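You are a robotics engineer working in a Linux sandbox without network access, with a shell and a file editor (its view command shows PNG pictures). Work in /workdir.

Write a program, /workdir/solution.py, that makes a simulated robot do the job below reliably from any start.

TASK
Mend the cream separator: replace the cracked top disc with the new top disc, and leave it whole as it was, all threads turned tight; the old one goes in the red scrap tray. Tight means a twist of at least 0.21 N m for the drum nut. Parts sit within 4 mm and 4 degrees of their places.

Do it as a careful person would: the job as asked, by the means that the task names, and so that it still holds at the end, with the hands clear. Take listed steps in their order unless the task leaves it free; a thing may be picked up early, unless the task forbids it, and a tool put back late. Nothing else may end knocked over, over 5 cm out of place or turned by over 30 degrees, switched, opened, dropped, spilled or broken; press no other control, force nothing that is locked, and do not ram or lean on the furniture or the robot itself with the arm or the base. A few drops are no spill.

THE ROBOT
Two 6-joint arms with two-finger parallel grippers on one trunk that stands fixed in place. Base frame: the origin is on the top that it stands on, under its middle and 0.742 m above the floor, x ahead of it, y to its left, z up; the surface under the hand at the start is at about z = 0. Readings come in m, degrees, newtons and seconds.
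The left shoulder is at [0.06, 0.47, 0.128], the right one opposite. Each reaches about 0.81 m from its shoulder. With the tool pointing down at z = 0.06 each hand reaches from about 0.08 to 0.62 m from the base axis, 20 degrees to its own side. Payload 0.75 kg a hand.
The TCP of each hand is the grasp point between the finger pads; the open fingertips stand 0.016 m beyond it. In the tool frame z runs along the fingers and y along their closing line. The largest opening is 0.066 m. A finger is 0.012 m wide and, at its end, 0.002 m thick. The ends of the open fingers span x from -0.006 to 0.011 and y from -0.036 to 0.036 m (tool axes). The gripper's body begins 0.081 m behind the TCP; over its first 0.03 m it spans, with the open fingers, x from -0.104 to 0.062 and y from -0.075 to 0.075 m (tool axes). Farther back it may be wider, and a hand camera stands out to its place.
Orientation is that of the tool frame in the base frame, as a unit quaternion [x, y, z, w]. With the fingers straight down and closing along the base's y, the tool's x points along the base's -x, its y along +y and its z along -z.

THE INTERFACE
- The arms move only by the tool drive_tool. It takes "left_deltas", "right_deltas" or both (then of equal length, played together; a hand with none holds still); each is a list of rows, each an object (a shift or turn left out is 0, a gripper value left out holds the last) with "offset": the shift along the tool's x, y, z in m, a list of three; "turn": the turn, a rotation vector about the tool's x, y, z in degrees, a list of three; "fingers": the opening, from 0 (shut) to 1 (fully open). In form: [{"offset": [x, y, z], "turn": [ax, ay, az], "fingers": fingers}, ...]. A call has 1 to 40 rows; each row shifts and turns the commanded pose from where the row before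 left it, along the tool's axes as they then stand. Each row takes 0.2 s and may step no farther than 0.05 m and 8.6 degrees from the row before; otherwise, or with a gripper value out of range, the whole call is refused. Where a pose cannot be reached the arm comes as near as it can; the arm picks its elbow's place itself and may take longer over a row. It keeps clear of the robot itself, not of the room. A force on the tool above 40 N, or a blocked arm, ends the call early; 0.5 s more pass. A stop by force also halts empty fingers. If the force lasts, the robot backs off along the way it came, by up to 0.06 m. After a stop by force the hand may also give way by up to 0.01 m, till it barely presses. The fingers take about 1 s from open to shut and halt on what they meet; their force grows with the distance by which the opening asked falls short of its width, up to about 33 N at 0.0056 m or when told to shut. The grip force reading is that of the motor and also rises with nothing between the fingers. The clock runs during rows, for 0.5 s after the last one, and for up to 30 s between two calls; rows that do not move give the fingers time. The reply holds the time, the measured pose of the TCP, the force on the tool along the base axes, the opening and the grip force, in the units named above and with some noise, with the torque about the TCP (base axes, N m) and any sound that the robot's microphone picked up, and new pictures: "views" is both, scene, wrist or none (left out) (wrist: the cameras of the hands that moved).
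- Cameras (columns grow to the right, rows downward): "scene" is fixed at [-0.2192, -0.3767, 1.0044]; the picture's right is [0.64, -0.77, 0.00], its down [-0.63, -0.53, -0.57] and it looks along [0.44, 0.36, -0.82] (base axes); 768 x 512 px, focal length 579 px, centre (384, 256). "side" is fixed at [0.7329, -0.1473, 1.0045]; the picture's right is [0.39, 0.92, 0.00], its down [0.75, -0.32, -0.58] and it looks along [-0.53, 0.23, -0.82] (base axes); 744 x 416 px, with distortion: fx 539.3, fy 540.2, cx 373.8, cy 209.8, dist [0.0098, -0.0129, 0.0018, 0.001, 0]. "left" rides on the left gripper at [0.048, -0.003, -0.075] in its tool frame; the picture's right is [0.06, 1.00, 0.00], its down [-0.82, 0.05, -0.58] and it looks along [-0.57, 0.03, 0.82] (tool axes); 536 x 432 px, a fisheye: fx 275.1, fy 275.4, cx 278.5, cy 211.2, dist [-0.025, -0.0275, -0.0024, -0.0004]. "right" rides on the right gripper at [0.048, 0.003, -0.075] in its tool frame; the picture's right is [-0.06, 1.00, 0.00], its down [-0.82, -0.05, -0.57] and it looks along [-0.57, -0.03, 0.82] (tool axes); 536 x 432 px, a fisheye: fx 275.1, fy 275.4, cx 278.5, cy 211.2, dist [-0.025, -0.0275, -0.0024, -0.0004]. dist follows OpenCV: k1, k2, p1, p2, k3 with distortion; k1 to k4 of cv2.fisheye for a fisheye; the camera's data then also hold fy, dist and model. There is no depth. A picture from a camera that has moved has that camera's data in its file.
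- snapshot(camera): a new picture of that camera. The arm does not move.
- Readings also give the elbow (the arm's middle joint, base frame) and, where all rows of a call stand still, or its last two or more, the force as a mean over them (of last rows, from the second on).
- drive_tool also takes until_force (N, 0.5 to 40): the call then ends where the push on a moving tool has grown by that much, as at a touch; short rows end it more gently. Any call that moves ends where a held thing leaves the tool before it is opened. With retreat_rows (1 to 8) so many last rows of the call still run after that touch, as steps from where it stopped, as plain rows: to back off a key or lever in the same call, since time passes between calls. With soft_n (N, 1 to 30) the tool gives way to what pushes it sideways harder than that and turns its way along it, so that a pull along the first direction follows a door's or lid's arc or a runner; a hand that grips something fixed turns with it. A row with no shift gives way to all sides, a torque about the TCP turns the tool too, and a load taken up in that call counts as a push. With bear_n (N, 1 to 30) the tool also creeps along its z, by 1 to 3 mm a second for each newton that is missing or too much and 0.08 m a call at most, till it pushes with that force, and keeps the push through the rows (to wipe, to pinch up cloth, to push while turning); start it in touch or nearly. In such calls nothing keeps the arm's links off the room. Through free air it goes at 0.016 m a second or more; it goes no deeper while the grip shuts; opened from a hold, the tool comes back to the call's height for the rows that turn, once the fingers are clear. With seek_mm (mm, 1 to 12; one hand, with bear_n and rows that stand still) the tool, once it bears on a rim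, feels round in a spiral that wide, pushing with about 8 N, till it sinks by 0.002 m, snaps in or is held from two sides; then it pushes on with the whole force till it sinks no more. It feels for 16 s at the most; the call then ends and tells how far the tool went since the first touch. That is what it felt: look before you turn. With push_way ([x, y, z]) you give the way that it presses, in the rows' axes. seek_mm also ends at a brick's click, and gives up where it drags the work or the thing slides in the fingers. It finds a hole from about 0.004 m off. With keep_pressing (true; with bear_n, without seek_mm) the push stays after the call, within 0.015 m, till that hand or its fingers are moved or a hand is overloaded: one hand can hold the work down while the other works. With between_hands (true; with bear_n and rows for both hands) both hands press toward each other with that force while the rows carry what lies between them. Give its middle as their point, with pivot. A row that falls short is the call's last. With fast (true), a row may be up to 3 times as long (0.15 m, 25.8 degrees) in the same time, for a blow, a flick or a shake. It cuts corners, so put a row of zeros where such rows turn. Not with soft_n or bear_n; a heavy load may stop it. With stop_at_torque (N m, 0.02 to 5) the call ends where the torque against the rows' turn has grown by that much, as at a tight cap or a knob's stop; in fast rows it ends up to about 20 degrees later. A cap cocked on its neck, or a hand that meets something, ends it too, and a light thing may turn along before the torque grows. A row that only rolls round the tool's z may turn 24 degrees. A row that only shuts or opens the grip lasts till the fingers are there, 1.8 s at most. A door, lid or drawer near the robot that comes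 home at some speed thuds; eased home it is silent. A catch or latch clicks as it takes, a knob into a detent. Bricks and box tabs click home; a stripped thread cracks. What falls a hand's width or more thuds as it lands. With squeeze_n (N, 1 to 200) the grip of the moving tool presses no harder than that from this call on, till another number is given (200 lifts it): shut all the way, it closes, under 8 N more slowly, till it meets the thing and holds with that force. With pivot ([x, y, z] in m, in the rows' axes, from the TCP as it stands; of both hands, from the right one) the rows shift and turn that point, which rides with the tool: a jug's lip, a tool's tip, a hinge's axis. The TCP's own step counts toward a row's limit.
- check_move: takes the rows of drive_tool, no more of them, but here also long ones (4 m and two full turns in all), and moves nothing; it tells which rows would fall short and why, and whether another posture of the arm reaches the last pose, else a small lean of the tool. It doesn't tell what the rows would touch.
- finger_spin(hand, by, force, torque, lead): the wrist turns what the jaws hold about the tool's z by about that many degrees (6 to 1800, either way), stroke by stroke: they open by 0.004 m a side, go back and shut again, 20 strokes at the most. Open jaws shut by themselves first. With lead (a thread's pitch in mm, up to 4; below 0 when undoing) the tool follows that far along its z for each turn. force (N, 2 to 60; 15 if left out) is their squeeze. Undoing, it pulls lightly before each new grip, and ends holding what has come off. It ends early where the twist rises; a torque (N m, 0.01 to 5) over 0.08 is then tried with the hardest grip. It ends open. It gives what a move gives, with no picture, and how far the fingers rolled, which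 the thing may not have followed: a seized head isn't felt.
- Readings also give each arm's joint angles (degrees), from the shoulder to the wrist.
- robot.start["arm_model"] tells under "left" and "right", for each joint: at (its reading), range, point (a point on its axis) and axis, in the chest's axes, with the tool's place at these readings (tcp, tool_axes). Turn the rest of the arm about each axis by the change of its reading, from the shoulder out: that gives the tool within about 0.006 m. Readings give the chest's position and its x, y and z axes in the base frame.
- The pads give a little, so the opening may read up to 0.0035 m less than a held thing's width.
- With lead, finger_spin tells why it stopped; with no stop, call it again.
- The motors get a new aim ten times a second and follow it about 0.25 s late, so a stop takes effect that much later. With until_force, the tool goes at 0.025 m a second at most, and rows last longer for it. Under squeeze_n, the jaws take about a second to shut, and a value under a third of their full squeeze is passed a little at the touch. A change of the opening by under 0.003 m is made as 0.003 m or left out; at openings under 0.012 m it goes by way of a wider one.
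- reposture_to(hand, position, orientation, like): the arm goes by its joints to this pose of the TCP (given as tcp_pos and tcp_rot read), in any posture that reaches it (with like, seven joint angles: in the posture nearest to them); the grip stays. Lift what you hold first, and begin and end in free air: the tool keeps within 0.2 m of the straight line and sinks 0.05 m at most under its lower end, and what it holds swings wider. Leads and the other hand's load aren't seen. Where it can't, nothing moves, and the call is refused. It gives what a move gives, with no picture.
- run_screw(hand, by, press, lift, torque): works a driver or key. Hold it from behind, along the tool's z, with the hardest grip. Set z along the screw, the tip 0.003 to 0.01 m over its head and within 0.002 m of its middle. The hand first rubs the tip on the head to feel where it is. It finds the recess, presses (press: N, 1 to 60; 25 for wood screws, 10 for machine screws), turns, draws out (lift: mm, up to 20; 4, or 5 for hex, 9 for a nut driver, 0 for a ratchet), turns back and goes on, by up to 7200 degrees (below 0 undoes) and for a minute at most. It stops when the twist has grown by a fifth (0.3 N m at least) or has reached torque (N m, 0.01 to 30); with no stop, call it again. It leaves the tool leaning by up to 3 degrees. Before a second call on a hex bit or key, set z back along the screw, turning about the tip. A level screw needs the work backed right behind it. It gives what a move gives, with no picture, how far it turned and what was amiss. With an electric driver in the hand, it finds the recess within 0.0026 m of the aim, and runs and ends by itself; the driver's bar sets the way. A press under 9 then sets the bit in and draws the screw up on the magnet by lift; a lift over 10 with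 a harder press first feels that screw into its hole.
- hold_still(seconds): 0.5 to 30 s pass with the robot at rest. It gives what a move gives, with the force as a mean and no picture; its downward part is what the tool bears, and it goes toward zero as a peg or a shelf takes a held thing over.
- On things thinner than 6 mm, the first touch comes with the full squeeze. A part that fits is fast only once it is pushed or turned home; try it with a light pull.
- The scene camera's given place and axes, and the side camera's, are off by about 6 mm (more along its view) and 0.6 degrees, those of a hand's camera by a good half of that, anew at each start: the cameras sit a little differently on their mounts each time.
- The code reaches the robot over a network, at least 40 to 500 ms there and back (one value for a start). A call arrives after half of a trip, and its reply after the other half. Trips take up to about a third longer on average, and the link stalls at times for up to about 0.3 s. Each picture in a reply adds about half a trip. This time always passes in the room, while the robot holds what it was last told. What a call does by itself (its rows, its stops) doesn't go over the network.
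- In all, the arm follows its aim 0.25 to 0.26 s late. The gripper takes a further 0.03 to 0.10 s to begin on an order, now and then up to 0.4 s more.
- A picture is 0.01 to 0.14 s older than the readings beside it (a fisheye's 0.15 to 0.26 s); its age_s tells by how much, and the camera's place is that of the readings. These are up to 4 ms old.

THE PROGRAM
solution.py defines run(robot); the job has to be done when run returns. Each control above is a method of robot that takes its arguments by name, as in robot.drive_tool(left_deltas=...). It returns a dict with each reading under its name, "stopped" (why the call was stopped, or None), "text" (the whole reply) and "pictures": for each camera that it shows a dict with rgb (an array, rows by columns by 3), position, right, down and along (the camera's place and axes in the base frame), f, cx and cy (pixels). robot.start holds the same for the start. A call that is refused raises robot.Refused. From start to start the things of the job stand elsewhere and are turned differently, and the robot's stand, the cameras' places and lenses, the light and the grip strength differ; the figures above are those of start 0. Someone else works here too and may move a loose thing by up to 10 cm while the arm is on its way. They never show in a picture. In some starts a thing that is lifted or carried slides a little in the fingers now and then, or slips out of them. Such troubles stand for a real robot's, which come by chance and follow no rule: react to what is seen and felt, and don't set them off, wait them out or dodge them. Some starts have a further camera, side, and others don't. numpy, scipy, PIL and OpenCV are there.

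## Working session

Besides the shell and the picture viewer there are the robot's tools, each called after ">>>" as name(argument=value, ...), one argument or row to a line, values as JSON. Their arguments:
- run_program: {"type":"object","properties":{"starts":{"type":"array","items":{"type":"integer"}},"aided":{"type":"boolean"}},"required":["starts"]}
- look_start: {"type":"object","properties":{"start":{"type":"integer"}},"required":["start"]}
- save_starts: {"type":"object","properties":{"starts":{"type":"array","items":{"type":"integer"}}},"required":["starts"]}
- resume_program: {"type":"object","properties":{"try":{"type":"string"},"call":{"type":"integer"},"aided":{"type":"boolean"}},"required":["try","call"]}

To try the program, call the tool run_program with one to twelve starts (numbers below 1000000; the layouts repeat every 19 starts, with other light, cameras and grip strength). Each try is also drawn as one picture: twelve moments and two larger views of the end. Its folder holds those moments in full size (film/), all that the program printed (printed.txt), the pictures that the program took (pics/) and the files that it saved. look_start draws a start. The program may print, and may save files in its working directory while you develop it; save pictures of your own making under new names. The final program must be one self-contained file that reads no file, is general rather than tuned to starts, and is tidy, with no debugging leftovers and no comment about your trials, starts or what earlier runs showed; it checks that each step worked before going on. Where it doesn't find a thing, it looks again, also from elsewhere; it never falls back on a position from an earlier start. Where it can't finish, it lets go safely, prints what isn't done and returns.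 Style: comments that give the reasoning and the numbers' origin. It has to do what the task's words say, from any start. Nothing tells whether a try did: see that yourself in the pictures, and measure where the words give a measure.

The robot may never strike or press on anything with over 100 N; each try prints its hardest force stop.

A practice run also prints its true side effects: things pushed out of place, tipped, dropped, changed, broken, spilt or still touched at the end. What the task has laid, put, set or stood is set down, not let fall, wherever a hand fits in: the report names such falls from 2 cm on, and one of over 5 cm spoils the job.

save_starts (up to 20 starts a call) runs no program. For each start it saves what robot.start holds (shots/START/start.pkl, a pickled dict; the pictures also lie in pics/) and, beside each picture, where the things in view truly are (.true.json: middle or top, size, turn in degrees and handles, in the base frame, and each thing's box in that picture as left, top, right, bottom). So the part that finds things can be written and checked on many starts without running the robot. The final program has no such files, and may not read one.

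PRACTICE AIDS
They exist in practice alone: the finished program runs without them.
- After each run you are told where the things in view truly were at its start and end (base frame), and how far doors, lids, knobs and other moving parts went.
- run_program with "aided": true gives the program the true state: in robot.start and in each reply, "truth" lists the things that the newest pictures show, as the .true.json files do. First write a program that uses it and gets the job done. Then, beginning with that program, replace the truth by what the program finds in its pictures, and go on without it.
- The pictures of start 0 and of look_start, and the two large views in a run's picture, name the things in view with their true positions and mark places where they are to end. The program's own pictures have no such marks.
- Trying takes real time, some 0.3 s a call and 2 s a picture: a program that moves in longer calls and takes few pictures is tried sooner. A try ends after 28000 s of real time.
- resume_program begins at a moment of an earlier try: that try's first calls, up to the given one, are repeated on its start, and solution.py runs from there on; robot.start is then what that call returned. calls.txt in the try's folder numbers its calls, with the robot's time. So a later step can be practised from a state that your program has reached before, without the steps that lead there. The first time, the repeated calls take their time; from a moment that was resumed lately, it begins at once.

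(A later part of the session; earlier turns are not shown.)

```bash
cd /workdir; cat src/a_geometry.py src/b_sight.py
```

```text
from collections import Counter, namedtuple
from contextlib import suppress
from functools import partial
from types import SimpleNamespace

import cv2
import numpy as np
from scipy.linalg import block_diag
from scipy.spatial.transform import Rotation

MM = 0.001
DEG = np.pi / 180
UP = np.array([0.0, 0.0, 1.0])


class Mishap(Exception):
    """A step didn't work out, but may do so at another attempt."""


# ------------------------------------------------------------------ rigid motions

def pose(at=(0, 0, 0), turn=(0, 0, 0)):
    """A 4 x 4 pose from a place and a rotation (a vector in radians, or a matrix)."""
    T = np.eye(4)
    T[:3, :3] = turn if np.ndim(turn) == 2 else Rotation.from_rotvec(np.array(turn, float)).as_matrix()
    T[:3, 3] = at
    return T


def inverse(T):
    return pose(-T[:3, :3].T @ T[:3, 3], T[:3, :3].T)


def carry(T, points):
    return np.asarray(points) @ T[:3, :3].T + T[:3, 3]


def turn_of(T):
    return Rotation.from_matrix(T[:3, :3]).as_rotvec()


def unit(v):
    return v / (np.linalg.norm(v, axis=-1, keepdims=True) + 1e-12)


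def screw(twist):
    """The motion that a small twist (shift, then turn about the origin) leads to."""
    shift, turn = twist[:3], twist[3:]
    swirl = np.cross(turn, shift)
    return pose(shift + swirl / 2 + np.cross(turn, swirl) / 6, turn)


def adjoint(T):
    """Rewrites a twist given in the frame T in the axes of T's parent."""
    A = np.zeros((6, 6))
    A[:3, :3] = A[3:, 3:] = T[:3, :3]
    A[:3, 3:] = np.cross(T[:3, 3], T[:3, :3].T).T
    return A


def raised(T, height):
    return pose(height * UP) @ T


def turns(step):
    """Poses that go all round the upright in steps of so many degrees."""
    return np.array([pose(turn=angle * DEG * UP) for angle in range(0, 360, step)])


def camera_pose(picture):
    axes = np.array([picture["right"], picture["down"], picture["along"]], float).T
    return pose(picture["position"], Rotation.from_matrix(axes).as_matrix())


def heading_of(T):
    return np.arctan2(T[1, 0] - T[0, 1], T[0, 0] + T[1, 1])


def levelled(T, height):
    """The pose stood upright at that height, with the same heading."""
    return pose((*T[:2, 3], height), heading_of(T) * UP)


def spread(side, up, tilt, spin, about=(0, 0, 0)):
    """The covariance of a pose, from standard deviations in mm and in degrees about a point."""
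    A = adjoint(pose(about))
    return A @ np.diag(np.square([side * MM, side * MM, up * MM, tilt * DEG, tilt * DEG, spin * DEG])) @ A.T


def crowding(gap, wanted):
    """A cost that sets in where a gap is less than wanted, and is infinite where there is none."""
    return np.where(gap > 0, 4 * np.square(np.maximum(1 - gap / wanted, 0)), np.inf)


# ------------------------------------------------------------------ shapes

class Lathe:
    """A solid of revolution. Its outline lists (radius, height) in mm with the solid on the
    left, and how well the circle at that corner and the flank after it show in a picture."""

    def __init__(self, outline, place=np.eye(4)):
        outline = np.array(outline, float)
        self.corners = np.vstack([outline[:, :2], outline[:1, :2]]) * MM
        self.circles, self.flanks = outline[:, 2], outline[:, 3]
        self.place = place

    def contour(self, eye, gap):
        """Points, tangents and weights of the edges as seen from the eye, about gap apart,
        and for each a way off the surface, from where its visibility is tested."""
        eye = carry(inverse(self.place), eye)
        runs = np.diff(self.corners, axis=0)
        normals = unit(runs[:, ::-1] * [1, -1])
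        rows = []
        for i, (r, z) in enumerate(self.corners[:-1]):
            if self.circles[i]:
                angles = np.linspace(0, 2 * np.pi, int(np.clip(6.3 * r / gap, 10, 160)), endpoint=False)
                out = unit(normals[i - 1] + normals[i])
                rows += [(a, r, z, 0, 1, 0, *out, self.circles[i], i, 0) for a in angles]
            # A flank's silhouette lies where its normal is square to the line of sight.
            count = int(np.linalg.norm(runs[i]) / gap)
            if self.flanks[i] and normals[i, 0] > 0.05:
                side = (r - normals[i, 1] / normals[i, 0] * (eye[2] - z)) / np.hypot(*eye[:2])
                if abs(side) < 0.97:
                    along = unit(runs[i])
                    rows += [(np.arctan2(eye[1], eye[0]) + sign * np.arccos(side), *(self.corners[i] + t * runs[i]),
                              along[0], 0, along[1], *normals[i], self.flanks[i], i, t)
                             for t in (np.arange(count) + 0.5) / max(count, 1) for sign in (1, -1)]
        rows = np.array(rows).reshape(-1, 11)
        radial = np.c_[np.cos(rows[:, 0]), np.sin(rows[:, 0]), 0 * rows[:, 0]]
        points = radial * rows[:, 1:2] + UP * rows[:, 2:3]
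        tangents = radial * rows[:, 3:4] + np.cross(UP, radial) * rows[:, 4:5] + UP * rows[:, 5:6]
        outward = radial * rows[:, 6:7] + UP * rows[:, 7:8]
        R = self.place[:3, :3]
        return carry(self.place, points), tangents @ R.T, rows[:, 8], outward @ R.T

    def hides(self, points, eye):
        """Whether the way from each point to the eye passes through one of the outline's cones."""
        back = inverse(self.place)
        P = carry(back, points)
        E = carry(back, eye) - P
        r, z = self.corners[:-1].T
        dr, dz = np.diff(self.corners, axis=0).T
        dz = np.where(np.abs(dz) < 2e-5, 2e-5, dz)
        start, rise = r + dr / dz * (P[:, 2:] - z), dr / dz * E[:, 2:]
        a = np.sum(E[:, :2] ** 2, 1)[:, None] - rise ** 2
        b = np.sum(P[:, :2] * E[:, :2], 1)[:, None] - start * rise
        c = np.sum(P[:, :2] ** 2, 1)[:, None] - start ** 2
        square = b * b - a * c
        hidden = np.zeros(len(P), bool)
        for sign in (1, -1):
            t = (sign * np.sqrt(np.maximum(square, 0)) - b) / a
            share = (P[:, 2:] + t * E[:, 2:] - z) / dz
            hidden |= np.any((square > 0) & (t > 0) & (t < 1) & (share >= 0) & (share <= 1), 1)
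        return hidden


class Wire:
    """A line of edges through corners given in mm. It hides nothing."""

    def __init__(self, corners, weight=1.0, closed=True):
        self.corners = np.array(list(corners) + list(corners[:1]) * closed) * MM
        self.weight = weight

    def contour(self, eye, gap):
        runs = np.diff(self.corners, axis=0)
        ends = np.r_[0, np.cumsum(np.linalg.norm(runs, axis=1))]
        marks = np.arange(gap / 2, ends[-1], gap)
        i = np.searchsorted(ends, marks) - 1
        points = self.corners[i] + unit(runs[i]) * (marks - ends[i])[:, None]
        return points, unit(runs[i]), np.full(len(i), self.weight), unit(eye - points)

    def hides(self, points, eye):
        return np.zeros(len(points), bool)


# ------------------------------------------------------------------ where things are believed to be

class Frame:
    """A pose relative to a parent (or to the room), with its error as a part of the belief."""

    def __init__(self, belief, local, covariance, parent=None):
        self.belief, self.local, self.parent = belief, local, parent
        self.index = belief.add(self, covariance)

    def pose(self):
        return self.local if self.parent is None else self.parent.pose() @ self.local

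    def jacobian(self):
        """The twist of this frame in the room per unit of each of the belief's errors."""
        J = np.zeros((6, len(self.belief.covariance))) if self.parent is None else self.parent.jacobian()
        J[:, self.index] += adjoint(self.pose())
        return J

    def rides_on(self, frame):
        return self is frame or self.parent is not None and self.parent.rides_on(frame)

    def correct(self, error):
        self.local = self.local @ screw(error)

    def loosen(self, covariance):
        """Admits that the frame may have moved by that much, in its own axes."""
        self.belief.covariance[self.index, self.index] += covariance

    def reset(self, local, covariance, parent=None):
        """Forgets all that was known of the pose."""
        self.local, self.parent = local, parent
        self.belief.covariance[self.index] = self.belief.covariance[:, self.index] = 0
        self.loosen(covariance)

    def hand_to(self, parent, turn=np.eye(4)):
        """From now on the frame rides with this parent, turned in itself if asked. Its place and doubt stay."""
        T, before = self.pose() @ turn, self.jacobian()
        self.parent, self.local = parent, T if parent is None else inverse(parent.pose()) @ T
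        change = np.eye(len(self.belief.covariance))
        change[self.index] += adjoint(inverse(T)) @ (before - self.jacobian())
        self.belief.covariance = change @ self.belief.covariance @ change.T


class Part(Frame):
    """A thing on the table. Its frame lies in the middle of its foot, z up along its axis. Its
    body and its pipe, if any, can be fitted by themselves. Until it is found it is kept far
    below the floor, where it hides nothing."""

    def __init__(self, belief, name, body, pipes=()):
        super().__init__(belief, np.eye(4), np.zeros((6, 6)))
        self.name, self.shapes = name, [*body, *pipes]
        self.body, self.pipe = (SimpleNamespace(pose=self.pose, jacobian=self.jacobian, shapes=shapes)
                                for shapes in (body, pipes))
        belief.parts.append(self)
        self.forget()

    def forget(self):
        self.reset(pose(-9 * UP), np.zeros((6, 6)))

    def found(self):
        return self.pose()[2, 3] > -1


class Belief:
    """One Kalman filter over the errors of arms, cameras and parts. Every picture ties some of
    them together, so the arms are calibrated while the parts are measured."""

    def __init__(self):
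        self.frames, self.parts, self.covariance = [], [], np.zeros((0, 0))

    def add(self, frame, covariance):
        index = slice(len(self.covariance), len(self.covariance) + len(covariance))
        self.frames.append(frame)
        self.covariance = np.pad(self.covariance, (0, len(covariance)))
        self.covariance[index, index] = covariance
        return index

    def correct(self, errors):
        for frame in self.frames:
            frame.correct(errors[frame.index])

    def save(self):
        return self.covariance.copy(), [(frame.local.copy(), frame.parent) for frame in self.frames]

    def restore(self, saved):
        self.covariance = saved[0].copy()
        for frame, (local, parent) in zip(self.frames, saved[1]):
            frame.local, frame.parent = local.copy(), parent


# ------------------------------------------------------------------ pictures

class View:
    """One picture with its lens and the frame of its camera."""

    BINS = 8        # edges are sorted by their direction into so many bins

    def __init__(self, picture, camera):
        self.camera, self.rgb = camera, picture["rgb"]
        self.focal = np.array([picture["f"], picture.get("fy", picture["f"])])
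        self.centre = np.array([picture["cx"], picture["cy"]]) - 0.5      # pixel centres are whole numbers here
        self.fisheye = picture.get("model") == "fisheye"
        self.lens = np.array(picture.get("dist", np.zeros(5)), float)
        self.image = cv2.GaussianBlur(self.rgb.astype(np.float32), (0, 0), 0.7)
        self.open = np.zeros(self.rgb.shape[:2], np.uint8)       # 1 where the room can be seen
        self.open[3:-3, 3:-3] = 1
        self.nearness = {}

    def project(self, points):
        """The pixels of points given in the camera's axes."""
        x, y, z = np.moveaxis(points, -1, 0)
        k = self.lens
        if self.fisheye:
            r = np.hypot(x, y) + 1e-12
            angle = np.minimum(np.arctan2(r, z), 1.35)           # the lens's polynomial folds back beyond
            s = angle * angle
            scale = angle * (1 + s * (k[0] + s * (k[1] + s * (k[2] + s * k[3])))) / r
            u, v = x * scale, y * scale
        else:
            x, y = (np.clip(c / np.maximum(z, MM), -1.5, 1.5) for c in (x, y))
            s = x * x + y * y
            scale = 1 + s * (k[0] + s * (k[1] + s * k[4]))
            u = x * scale + 2 * k[2] * x * y + k[3] * (s + 2 * x * x)
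            v = y * scale + 2 * k[3] * x * y + k[2] * (s + 2 * y * y)
        return np.stack([u, v], -1) * self.focal + self.centre

    def pixels(self, points):
        return self.project(carry(inverse(self.camera.pose()), points))

    def read(self, layer, pixels, *first):
        """The values of a map at these pixels; beyond the picture, those of its border."""
        height, width = layer.shape[-2:]
        column = np.clip(pixels[..., 0] + 0.5, 0, width - 1).astype(int)
        row = np.clip(pixels[..., 1] + 0.5, 0, height - 1).astype(int)
        return layer[(*first, row, column)]

    def clear(self, points, parts):
        """Whether none of these parts stands between each point and the camera."""
        eye, seen = self.camera.pose()[:3, 3], np.ones(len(points), bool)
        for part in parts:
            back = inverse(part.pose())
            for shape in part.shapes:
                seen[seen] = ~shape.hides(carry(back, points[seen]), carry(back, eye))
        return seen

    def colours(self, points):
        """The logarithms of red, green and blue at these points; NaN where a body hides them."""
        pixels = self.pixels(points)
        seen = self.clear(points, [part.body for part in self.camera.belief.parts]) & (self.read(self.open, pixels) > 0)
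        return np.where(seen, np.log(self.read(self.image.transpose(2, 0, 1), pixels, slice(None)) + 20), np.nan).T

    def edge_map(self, blur):
        """For each direction, how much nearer to such an edge a pixel is than those around it.
        Taking off the surroundings keeps busy patches, like the leaflet, from attracting a fit."""
        if not self.nearness:
            even = 100 * np.log(self.image + 60)                 # lifts the edges in the shade
            dx, dy = cv2.Sobel(even, -1, 1, 0), cv2.Sobel(even, -1, 0, 1)
            edges = cv2.Canny((4 * dx).astype(np.int16), (4 * dy).astype(np.int16), 40, 75, L2gradient=True) > 0
            way = np.arctan2(np.sum(2 * dx * dy, 2), np.sum(dx * dx - dy * dy, 2)) / (2 * np.pi) * self.BINS
            apart = [np.abs((way - b + self.BINS / 2) % self.BINS - self.BINS / 2) for b in range(self.BINS)]
            self.nearness[0] = [cv2.distanceTransform(np.uint8(~(edges & (a < 0.9) & (self.open > 0))), cv2.DIST_L2, 3)
                                for a in apart]
        if blur not in self.nearness:
            near = [np.exp(-0.5 * np.square(d / blur)) for d in self.nearness[0]]
            self.nearness[blur] = np.array([(n - 0.7 * cv2.blur(n, (41, 41))) * self.open for n in near])
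        return self.nearness[blur]

    def snap(self, pixels, normals, sigma):
        """How far along its normal the likeliest edge lies from each pixel, and how sure that is."""
        steps = np.arange(-np.ceil(2.5 * sigma) - 1, np.ceil(2.5 * sigma) + 1.1, 0.5)
        line = pixels[:, None] + steps[:, None] * normals[:, None]
        colours = 0
        for aside in (-1.5, 0, 1.5):                             # a mean along the edge quiets the grain
            grid = np.float32(line + aside * (normals[:, None, ::-1] * [1, -1]))
            colours = colours + cv2.remap(self.image, grid[..., 0], grid[..., 1], cv2.INTER_CUBIC) / 3
        slope = np.linalg.norm(colours[:, 2:] - colours[:, :-2], axis=2)
        before, here, after = slope[:, :-2], slope[:, 1:-1], slope[:, 2:]
        peak = (here >= before) & (here > after)
        offsets = steps[2:-2] + peak * 0.25 * (before - after) / np.minimum(before - 2 * here + after, -1e-6)
        faint = 0.03 * (colours[:, 2:-2].mean(2) + 60)           # the slope that grain and wood alone give
        sure = peak * here ** 2 / (here ** 2 + faint ** 2) * (0.6 + 0.4 * here / (here.max(1)[:, None] + 1e-6))
        best = np.argmax(sure * np.exp(-0.5 * np.square(offsets / sigma)), 1)
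        each = np.arange(len(pixels))
        return offsets[each, best], sure[each, best]


class Outline:
    """The edges of some parts as one view ought to show them."""

    def __init__(self, view, parts, spacing=4.0):
        camera = view.camera.pose()
        eye, pieces = camera[:3, 3], []
        for number, part in enumerate(parts):
            T = part.pose()
            gap = spacing * np.linalg.norm(T[:3, 3] + 0.03 * T[:3, 2] - eye) / view.focal[0]
            for shape in part.shapes:
                points, tangents, weights, outward = shape.contour(carry(inverse(T), eye), gap)
                pieces.append((carry(T, points), tangents @ T[:3, :3].T, weights, outward @ T[:3, :3].T,
                               np.full(len(points), number)))
        points, tangents, weights, outward, owners = map(np.concatenate, zip(*pieces))
        seen = view.clear(points + 0.4 * MM * outward, view.camera.belief.parts)
        self.points, self.weights, self.owners = points[seen], weights[seen], owners[seen]
        local = carry(inverse(camera), self.points)
        self.pixels = view.project(local)
        # How a pixel moves with its point, and from that the edge's normal in the picture.
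        self.slopes = np.stack([view.project(local + 1e-5 * axis) - self.pixels for axis in camera[:3, :3]], 2) / 1e-5
        self.normals = unit(np.einsum("nij,nj->ni", self.slopes, tangents[seen]))[:, ::-1] * [1, -1]
        self.bins = np.round(np.arctan2(*self.normals.T[::-1]) / np.pi * View.BINS).astype(int) % View.BINS
        self.open = view.read(view.open, self.pixels) > 0


class Fit:
    """Fits the edges of some parts to one view. All poses that the belief allows are written as
    a vector z of independent unit errors; z is searched by sampling and then polished."""

    def __init__(self, view, parts):
        self.view, self.parts, self.belief = view, parts, view.camera.belief
        relative = np.vstack([part.jacobian() - view.camera.jacobian() for part in parts])
        values, vectors = np.linalg.eigh(relative @ self.belief.covariance @ relative.T)
        self.errors = self.belief.covariance @ relative.T @ (vectors[:, values > 1e-11] / np.sqrt(values[values > 1e-11]))
        self.twists = (relative @ self.errors).reshape(len(parts), 6, -1)
        self.start = [frame.local.copy() for frame in self.belief.frames]
        self.z = np.zeros(self.errors.shape[1])
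        self.eye = np.eye(len(self.z))

    def set(self, z):
        for frame, local in zip(self.belief.frames, self.start):
            frame.local = local.copy()
        self.belief.correct(self.errors @ z)
        self.z = z

    def motion(self, outline):
        """How the outline's points move with z."""
        twists = self.twists[outline.owners]
        return twists[:, :3] + np.cross(twists[:, 3:], outline.points[:, :, None], axis=1)

    def guesses(self, count):
        """The likeliest values of z that lie apart, by a search that narrows from 8 to 2 px."""
        outline = Outline(self.view, self.parts)
        near = np.flatnonzero(np.linalg.norm(outline.pixels - self.view.centre, axis=1) < 400)
        if len(near) < 12:
            return [self.z]
        some = near[::len(near) // 160 + 1]
        motion = self.motion(outline)[some]
        flow = outline.slopes[some] @ motion
        metric = np.einsum("nij,nik->jk", flow, flow) / len(some)        # squared pixels per z
        if np.trace(metric) < 1.5 ** 2:
            return [self.z]
        camera = self.view.camera.pose()
        points, motion = carry(inverse(camera), outline.points[some]), (camera[:3, :3].T @ motion).reshape(-1, len(self.z))
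        weights = 40 * outline.weights[some] / outline.weights[some].sum()
        dice = np.random.default_rng(0)
        tries = np.vstack([self.z, 1.3 * dice.normal(size=(2500, len(self.z)))])
        for blur in (8, 8, 4, 4, 2, 2) if np.trace(metric) > 6 ** 2 else (4, 2, 2):
            pixels = self.view.project(np.float32(points + (tries @ motion.T).reshape(len(tries), -1, 3)))
            scores = self.view.read(self.view.edge_map(blur), pixels, outline.bins[some]) @ weights - 0.25 * np.sum(tries ** 2, 1)
            left, best = tries[np.argsort(-scores)], []
            while len(left) and len(best) < 30:
                best.append(left[0])
                left = left[np.sum((left - left[0]) @ metric * (left - left[0]), 1) > (0.8 * blur) ** 2]
            jitter = np.linalg.cholesky(np.linalg.inv(3 * self.eye + metric / (0.4 * blur) ** 2))
            tries = np.vstack([best, np.repeat(best, 30, 0) + dice.normal(size=(30 * len(best), len(self.z))) @ jitter.T])
        return best[:count]

    def polish(self, z, sigmas):
        """Gauss-Newton steps from z. Returns how well the result fits."""
        self.set(z)
        outline = Outline(self.view, self.parts)
        shown = outline.open
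        pixels, normals, owners = outline.pixels[shown], outline.normals[shown], outline.owners[shown]
        flow = (outline.slopes @ self.motion(outline))[shown]
        rows = np.einsum("ni,nij->nj", normals, flow)
        totals = np.bincount(owners, outline.weights[shown], len(self.parts))
        # The errors of neighbouring points go together, so a part counts as 80 points at the most.
        weights = outline.weights[shown] / (1 + totals / 80)[owners]
        self.information, self.shown, self.support = 0 * self.eye, totals, 0 * totals
        if len(rows) < 8:
            return -np.inf
        for sigma in sigmas:
            offsets, sure = self.view.snap(pixels + flow @ (z - self.z), normals, sigma)
            match = sure * np.exp(-0.5 * np.square(offsets / sigma))
            self.information = rows.T @ (rows * (weights * match)[:, None]) / 0.7 ** 2
            z = z + np.linalg.solve(self.eye + self.information, rows.T @ (weights * match * offsets) / 0.7 ** 2 - z)
        self.set(z)
        self.support = np.bincount(owners, outline.weights[shown] * match, len(self.parts)) / (totals + 1e-9)
        return np.sum(weights * (match - 0.25)) - 0.5 * z @ z

    def search(self, count=6):
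        results = [(self.polish(z, (2.5, 1.8, 1.2, 1.0)), self.z) for z in self.guesses(count)]
        self.score = self.polish(max(results, key=lambda result: result[0])[1], (1.5, 1.0, 1.0, 1.0))
        return self

    def match(self):
        """The share of the edges in view that the picture bears out."""
        return self.support @ self.shown / (self.shown.sum() + 1e-9)

    def accept(self):
        self.belief.covariance = self.belief.covariance - self.errors @ (
            self.eye - np.linalg.inv(self.eye + self.information)) @ self.errors.T

    def reject(self):
        self.set(0 * self.z)
```

```bash
cd /workdir; cat src/c_parts.py src/d_arm.py
```

```text
# ------------------------------------------------------------------ the parts

def rounded(length, width, radius, height):
    """The corners of a rounded rectangle, in mm."""
    return [((length / 2 - radius) * np.sign(np.cos(middle)) + radius * np.cos(a),
             (width / 2 - radius) * np.sign(np.sin(middle)) + radius * np.sin(a), height)
            for middle in np.radians([45, 135, 225, 315]) for a in middle + np.radians([-45, -15, 15, 45])]


def pipe(height):
    """A spout's pipe, which leaves its ring along x and droops by 6 degrees."""
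    return Lathe([(5, 0, 0, 0), (8, 0, 0, 1), (6.5, 54.7, 1, 0), (5, 54.7, 0.5, 0)],
                 pose((61 * MM, 0, height * MM), (0, 96.3 * DEG, 0)))


DISC = Lathe([(7.7, 21, 0.3, 0), (25, 0, 0, 0), (29.3, 0, 1, 1), (13, 20, 0.3, 1), (13, 33, 1, 0), (7.7, 33, 1.5, 0)])
SHAPES = {
    "board": [Wire(rounded(320, 760, 1, 12), 0.5)],
    "base": [Lathe([(0, 0, 0, 0), (72.5, 0, 0.5, 0), (74, 12, 0, 1), (65, 67, 0, 0), (63.5, 70, 0.5, 0), (38, 70, 0.3, 0.6),
                    (38, 88.5, 0.6, 0), (36, 90, 0.6, 0), (23.3, 90, 1, 1), (8.8, 106, 0.3, 0), (6.7, 106, 0, 1), (6.7, 132, 0.5, 0),
                    (5.8, 132, 0, 1), (5.8, 143, 0, 0), (5, 144, 1, 0), (0, 144, 0, 0)])],
    "tray": [Wire(rounded(125, 110, 10, 28)), Wire(rounded(119, 104, 7, 4), 0.3), Wire(rounded(125, 110, 10, 0), 0.3)],
    "old disc": [DISC],
    "new disc": [DISC],
    "hood": [Lathe([(33, 0, 0, 0), (36, 0, 0.7, 0.5), (36, 8, 1, 0.5), (19, 27, 0.7, 0.5), (19, 42, 1, 0), (7.7, 42, 1, 0),
                    (7.7, 38, 0.3, 0), (16, 38, 0, 0), (16, 26, 0, 0), (33, 7, 0, 0)])],
    "nut": [Lathe([(6, 0, 0, 0), (15, 0, 0.7, 0.7), (15, 12, 1, 0), (6, 12, 0.5, 0)])],
    "blue spout": [Lathe([(40, 0, 0.3, 0), (63, 0, 1, 1), (63, 40, 1, 0), (59, 40, 1, 0), (59, 4, 0.2, 0),
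                          (43, 4, 0.2, 0), (43, 24, 0.7, 0), (40, 24, 0.7, 0)])],
    "yellow spout": [Lathe([(40, 7, 0.3, 0), (53, 7, 0, 0), (53, 0, 0, 0), (56, 0, 0.5, 0.5), (56, 7, 0, 0), (63, 7, 1, 1),
                            (63, 47, 1, 0), (59, 47, 1, 0), (59, 11, 0.2, 0), (43, 11, 0.2, 0), (43, 31, 0.7, 0),
                            (40, 31, 0.7, 0)])],
    "bowl": [Lathe([(0, 7, 0, 0), (53, 7, 0, 0), (53, 0, 0, 0), (56, 0, 0.5, 0.5), (56, 7, 0, 0), (63, 7, 0.7, 1), (72, 33, 0, 1),
                    (76.4, 75, 1, 0), (71.8, 75, 0.7, 0), (68, 33, 0, 0), (60, 10.6, 1, 0), (3.5, 10.6, 1.5, 0), (0, 10.6, 0, 0)])],
}
PIPES = {"blue spout": [pipe(14.6)], "yellow spout": [pipe(22.2)]}
# A pipe's colour: a mix of the logarithms of red, green and blue, and the value of it that wood
# and steel stay below. The pipes measure some 0.4 more.
TINTS = {"blue spout": ((-1, 0, 1), -0.05), "yellow spout": ((0, 1, -1), 0.55)}

# Upright cylinders (x, y, top, radius) that cover each thing, the widest first.
COVER = {name: np.array(cylinders) * MM for name, cylinders in {
    "base": [(0, 0, 70, 74), (0, 0, 90, 38), (0, 0, 106, 23), (0, 0, 144, 7)],
    "old disc": [(0, 0, 8, 30), (0, 0, 20, 22), (0, 0, 33, 13)],
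    "new disc": [(0, 0, 8, 30), (0, 0, 20, 22), (0, 0, 33, 13)],
    "hood": [(0, 0, 14, 36), (0, 0, 27, 28), (0, 0, 42, 19)],
    "nut": [(0, 0, 12, 15)],
    "blue spout": [(0, 0, 40, 63), (78, 0, 22, 14), (104, 0, 20, 14)],
    "yellow spout": [(0, 0, 47, 63), (78, 0, 30, 14), (104, 0, 27, 14)],
    "bowl": [(0, 0, 75, 77)],
    "tray": [(0, 0, 28, 55)] + [(x, y, 28, 42) for x in (-30, 30) for y in (-22.5, 22.5)],
}.items()}

# How each part is handled, in mm and degrees. The middle of the pads goes to 'radius' and 'height':
# the wide parts are pinched by their wall, the others by their neck. 'slope' tips the hand outward,
# by the wall's own slope and some 3 degrees for the sag of a thing held at one side. The fingers
# come in at 'opening' and read 'width' on a good grip. From 'entry' above its seat downward the
# part has little play, so there it is lined up before it goes on.
Handling = namedtuple("Handling", "radius height slope opening width entry")
HANDLING = {
    "bowl": Handling(73.3, 65.5, 9, 22, 3, 12),
    "yellow spout": Handling(61, 40.5, 3, 20, 3, 12),
    "blue spout": Handling(61, 33.5, 3, 20, 3, 32),
    "nut": Handling(0, 12.5, 0, 46, 28, 16),
    "hood": Handling(0, 39, 0, 56, 37, 20),
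    "old disc": Handling(0, 32, 0, 46, 24, 37),
    "new disc": Handling(0, 32, 0, 46, 24, 37),
}


# ------------------------------------------------------------------ the arms

TIP = np.array([3, 0, 15.5]) * MM       # the middle between the fingertips, in the tool frame
PAD = np.array([3, 0, 7]) * MM          # the middle of what the pads cover of a part
FULL_OPENING = 0.066
ROLL_LIMIT = 170 * DEG                  # the wrist rolls to 175 degrees

# The +y finger in mm, its y counted from half the opening, as measured in the hands' own pictures:
# its three sharpest edges, and a line round all of it that the camera sees.
FINGER_EDGES = [[(-1.2, 0.1, 14.5), (-22.8, 6.1, -44.4)], [(-1.5, -0.1, 15.1), (7.5, 0, 15.2)],
                [(8.9, 1.9, 15.3), (15.1, 15.5, -15.6)]]
FINGER_SHADOW = np.array([(-19, 5, -59), (-27, 5, -52), (-23, 5, -44), (-1.5, -1, 16.5), (9.5, 2.5, 16.5),
                          (16, 17, -14.5), (25, 20, -38), (25, 29, -39), (28, 33, -50)]) * MM


class Arm(Frame):
    """A hand whose true pose is its reading, bent by errors that the pictures bring to light:
    six joint offsets, a shift of the arm's foot, and a rest that wanders as the arm moves.
    The sizes of these errors are those found by fitting pictures taken all over the table."""

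    LASTING = np.square(np.r_[np.array([1.5, 0.6, 0.6, 3, 2, 3]) * DEG, [2 * MM] * 3])
    WANDER = spread(0.8, 0.8, 0.2, 0.25)

    def __init__(self, robot, belief, side):
        self.robot, self.side = robot, side
        self.held, self.wide = None, FULL_OPENING       # the part in the hand, and the opening that frees it
        model = robot.start["arm_model"][side]
        joints = np.array(model["point"])
        self.shoulder = joints[1] + robot.start["chest position"]
        self.upper, self.fore, self.hand = np.linalg.norm([joints[3] - joints[1], joints[5] - joints[3],
                                                           joints[5] - model["tcp"]], axis=1)
        self.home = self.poses(self.shoulder * [1, 0.92, 1] + [0.22, 0, 0.17], -UP, 0)
        super().__init__(belief, np.zeros(15), block_diag(np.diag(self.LASTING), self.WANDER))
        self.reading = None
        self.take(robot.start)
        self.mount = inverse(self.reading) @ camera_pose(robot.start["pictures"][side])
        self.camera = Frame(belief, self.mount.copy(), spread(3, 4, 0.3, 0.3), self)

    # -- kinematics

    def posture(self, at, way):
        """Wrist, elbow and the axes of elbow, forearm and wrist for tools at 'at' that point
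        along 'way', with the elbow up. Takes single vectors or arrays of them."""
        wrist = at - self.hand * way
        span = wrist - self.shoulder
        length = np.linalg.norm(span, axis=-1, keepdims=True)
        across = unit(np.cross(UP, span))
        along = np.minimum((length ** 2 + self.upper ** 2 - self.fore ** 2) / (2 * length), self.upper)
        elbow = self.shoulder + unit(span) * along + np.cross(unit(span), across) * np.sqrt(self.upper ** 2 - along ** 2)
        forearm = unit(wrist - elbow)
        return wrist, elbow, across, forearm, unit(np.cross(forearm, way))

    def roll(self, T):
        """The angle of the last joint for these tool poses."""
        hinge = self.posture(T[..., :3, 3], T[..., :3, 2])[4]
        return np.arctan2(np.sum(np.cross(hinge, T[..., :3, 1]) * T[..., :3, 2], -1), np.sum(hinge * T[..., :3, 1], -1))

    def poses(self, at, way, roll):
        """The tool poses with these places, directions and angles of the last joint."""
        hinge, roll = self.posture(at, way)[4], np.asarray(roll)[..., None]
        closing = hinge * np.cos(roll) + np.cross(way, hinge) * np.sin(roll)
        T = np.zeros(closing.shape[:-1] + (4, 4))
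        T[..., :3, :] = np.stack(np.broadcast_arrays(np.cross(closing, way), closing, way, at), -1)
        T[..., 3, 3] = 1
        return T

    def strain(self, T):
        """A cost for each tool pose: 0 where the arm is at ease, infinite where it can't go.
        The wrist bends to 126 degrees, and below 15 the forearm would whirl round."""
        wrist, _, _, forearm, _ = self.posture(T[..., :3, 3], T[..., :3, 2])
        spare = self.upper + self.fore - np.linalg.norm(wrist - self.shoulder, axis=-1)
        bend = np.arccos(np.clip(np.sum(forearm * T[..., :3, 2], -1), -1, 1)) / DEG
        roll = np.abs(self.roll(T))
        return (2 * crowding(np.minimum(spare - 4 * MM, 0.44 - spare), 45 * MM) + 0.3 * np.square(roll / 2)
                + 3 * crowding(np.minimum(bend - 15, 124 - bend), 10) + 3 * crowding(ROLL_LIMIT - roll, 20 * DEG))

    def twists(self, reading):
        wrist, elbow, across, forearm, hinge = self.posture(reading[:3, 3], reading[:3, 2])
        axes = np.array([UP, across, across, forearm, hinge, reading[:3, 2]])
        through = np.array([self.shoulder, self.shoulder, elbow, wrist, wrist, wrist])
        return np.c_[np.r_[np.cross(through, axes).T, axes.T], np.eye(6, 3)]

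    def truth(self, reading):
        return screw(self.twists(reading) @ self.local[:9]) @ reading @ screw(self.local[9:])

    def pose(self):
        return self.truth(self.reading)

    def jacobian(self):
        J = np.zeros((6, len(self.belief.covariance)))
        J[:, self.index] = np.c_[self.twists(self.reading), adjoint(self.pose())]
        return J

    def correct(self, error):
        self.local = self.local + error

    def register(self, reading):
        """Takes a new reading. The farther the hand has gone, the less the wandering error is known."""
        if self.reading is not None:
            step = inverse(self.reading) @ reading
            keep = np.exp(-np.linalg.norm(step[:3, 3]) / 0.15 - np.linalg.norm(turn_of(step)) / 2 - 0.01)
            wander = slice(self.index.start + 9, self.index.stop)
            self.local[9:] *= keep
            self.belief.covariance[wander] *= keep
            self.belief.covariance[:, wander] *= keep
            self.belief.covariance[wander, wander] += (1 - keep ** 2) * self.WANDER
        self.reading = reading

    # -- motion

    def take(self, reply):
        self.register(pose(reply[self.side + "_tcp_pos"], Rotation.from_quat(reply[self.side + "_tcp_rot"]).as_matrix()))
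        self.opening = reply[self.side + "_opening"]
        self.push = reply[self.side + "_wrist_force"][2]
        self.twist = -self.reading[:3, 2] @ reply[self.side + "_wrist_torque"]

    def has_lost(self):
        """Whether the fingers have shut much farther than the held part would let them."""
        width = HANDLING[self.held.name].width * MM if self.held else 0
        return self.held and self.opening < max(width - 6 * MM, 0.45 * width)

    def drive(self, rows, **stops):
        """Plays the rows. Returns whether all of them ran."""
        for first in range(0, len(rows), 40):
            try:
                reply = self.robot.drive_tool(**{self.side + "_deltas": rows[first:first + 40]}, views="none", **stops)
            except self.robot.Refused as refusal:
                raise Mishap(f"a move was refused ({refusal})") from None
            self.take(reply)
            if self.has_lost():
                raise Mishap(f"the {self.held.name} has slipped out of the fingers")
            if reply["stopped"]:
                return False
        return True

    def line(self, start, end, count):
        """Poses along the straight line, rolling the way that the wrist's stops allow."""
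        t = np.linspace(0, 1, count + 1)[:, None]
        return self.poses(start[:3, 3] * (1 - t) + end[:3, 3] * t, unit(start[:3, 2] * (1 - t) + end[:3, 2] * t),
                          self.roll(start) * (1 - t[:, 0]) + self.roll(end) * t[:, 0])

    def move(self, *targets, step=0.03, **stops):
        """Moves the true tool through these poses. The rows are laid from the reading on, so the
        joints' friction makes the hand fall short by some millimetres, but never overshoot."""
        rows, start = [], self.reading
        for target in targets:
            end = target
            for _ in range(3):
                end = end @ inverse(self.truth(end)) @ target
            rough = self.line(start, end, 12)
            swing = 12 * max(np.linalg.norm(turn_of(inverse(a) @ b)) for a, b in zip(rough, rough[1:]))
            path = self.line(start, end, int(max(np.linalg.norm(end[:3, 3] - start[:3, 3]) / step, swing / (7 * DEG))) + 1)
            for a, b in zip(path, path[1:]):
                change = inverse(a) @ b
                rows.append({"offset": change[:3, 3].tolist(), "turn": (turn_of(change) / DEG).tolist()})
            start = end
        return self.drive(rows + [{}], **stops)

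    def near(self, target, within, height, point):
        """Whether a point of the tool is that near its place, sideways and in height, and the tool is turned right."""
        miss = carry(target, point) - carry(self.pose(), point)
        return (np.linalg.norm(miss[:2]) < within and abs(miss[2]) < height
                and np.linalg.norm(turn_of(inverse(self.pose()) @ target)) < 1.5 * DEG)

    def settle(self, target, within, height, point=TIP):
        """Corrects until the tool is near the target. Shoulder and elbow break loose in jumps of
        up to 8 mm, mostly in height, so the last bit sideways is left to the wrist."""
        for _ in range(8):
            if self.near(target, within, height, point):
                return
            now = self.pose()
            miss = carry(target, point) - carry(now, point)
            wrist = carry(now, -self.hand * UP)
            lever = carry(now, point) - wrist
            swung = pose(wrist, np.cross(lever, miss * [1, 1, 0]) / (lever @ lever)) @ pose(-wrist) @ now
            if self.near(target, 4 * MM, height, point) and np.linalg.norm(turn_of(inverse(swung) @ target)) < 1.3 * DEG:
                self.move(swung)
            else:
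                self.move(raised(target, -miss[2] * (abs(miss[2]) < height)), step=0.02)

    def lower(self, target):
        """Goes gently down to a pose. Returns the height that is left where something bears the hand.
        A long way ends up to 12 mm too low, so it is aimed short. Friction reads as up to 7 N, so a
        touch takes 10. Pushing on would twist a part in the fingers, unless it is all but seated."""
        left, touches = self.pose()[2, 3] - target[2, 3], 0
        for _ in range(10):
            if left < 1.5 * MM or touches > (left < 6 * MM):
                break
            ran = self.move(raised(target, 8 * MM * (left > 16 * MM)), step=2 * MM, until_force=10)
            left, touches = self.pose()[2, 3] - target[2, 3], touches + (not ran or self.push > 12)
        return left

    def spin(self, angle, lead=0.0, step=20 * DEG, **stops):
        """Rolls the tool about its own axis, going ahead by 'lead' for each full turn."""
        count = int(abs(angle) / step) + 1
        row = {"turn": [0, 0, angle / count / DEG], "offset": [0, 0, lead * angle / count / (2 * np.pi)]}
        return self.drive([row] * count, **stops)

    def fingers(self, opening):
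        self.wide = opening or self.wide
        self.drive([{"fingers": opening / FULL_OPENING}, {}])

    def balls(self, opening):
        """Balls (x, y, z, radius) in the tool frame that cover the fingers, the gripper's body and its camera."""
        half = opening / 2 / MM
        fingers = [(x, sign * (half + y), z, r) for sign in (1, -1)
                   for x, y, z, r in ((3, 1, 11, 6), (2, 6, -5, 12), (0, 11, -25, 20), (0, 15, -48, 28))]
        body = [(x, y, -106, 27) for x in (-80, -25, 40) for y in (-52, 0, 52)]
        return np.array(fingers + body + [(60, 0, -90, 32), (0, 0, -160, 60), (0, 0, -210, 55)]) * MM

    def bulk(self):
        """Balls in the room that cover the whole arm with a margin, for blanking it out of pictures."""
        T, balls = self.pose(), self.balls(self.opening)
        wrist, elbow = self.posture(T[:3, 3], T[:3, 2])[:2]
        links = np.vstack([np.linspace(self.shoulder, elbow, 7), np.linspace(elbow, wrist, 7)])
        return np.r_[np.c_[carry(T, balls[:, :3]), balls[:, 3] + 20 * MM], np.c_[links, [0.06] * 7 + [0.08] * 7]]
```

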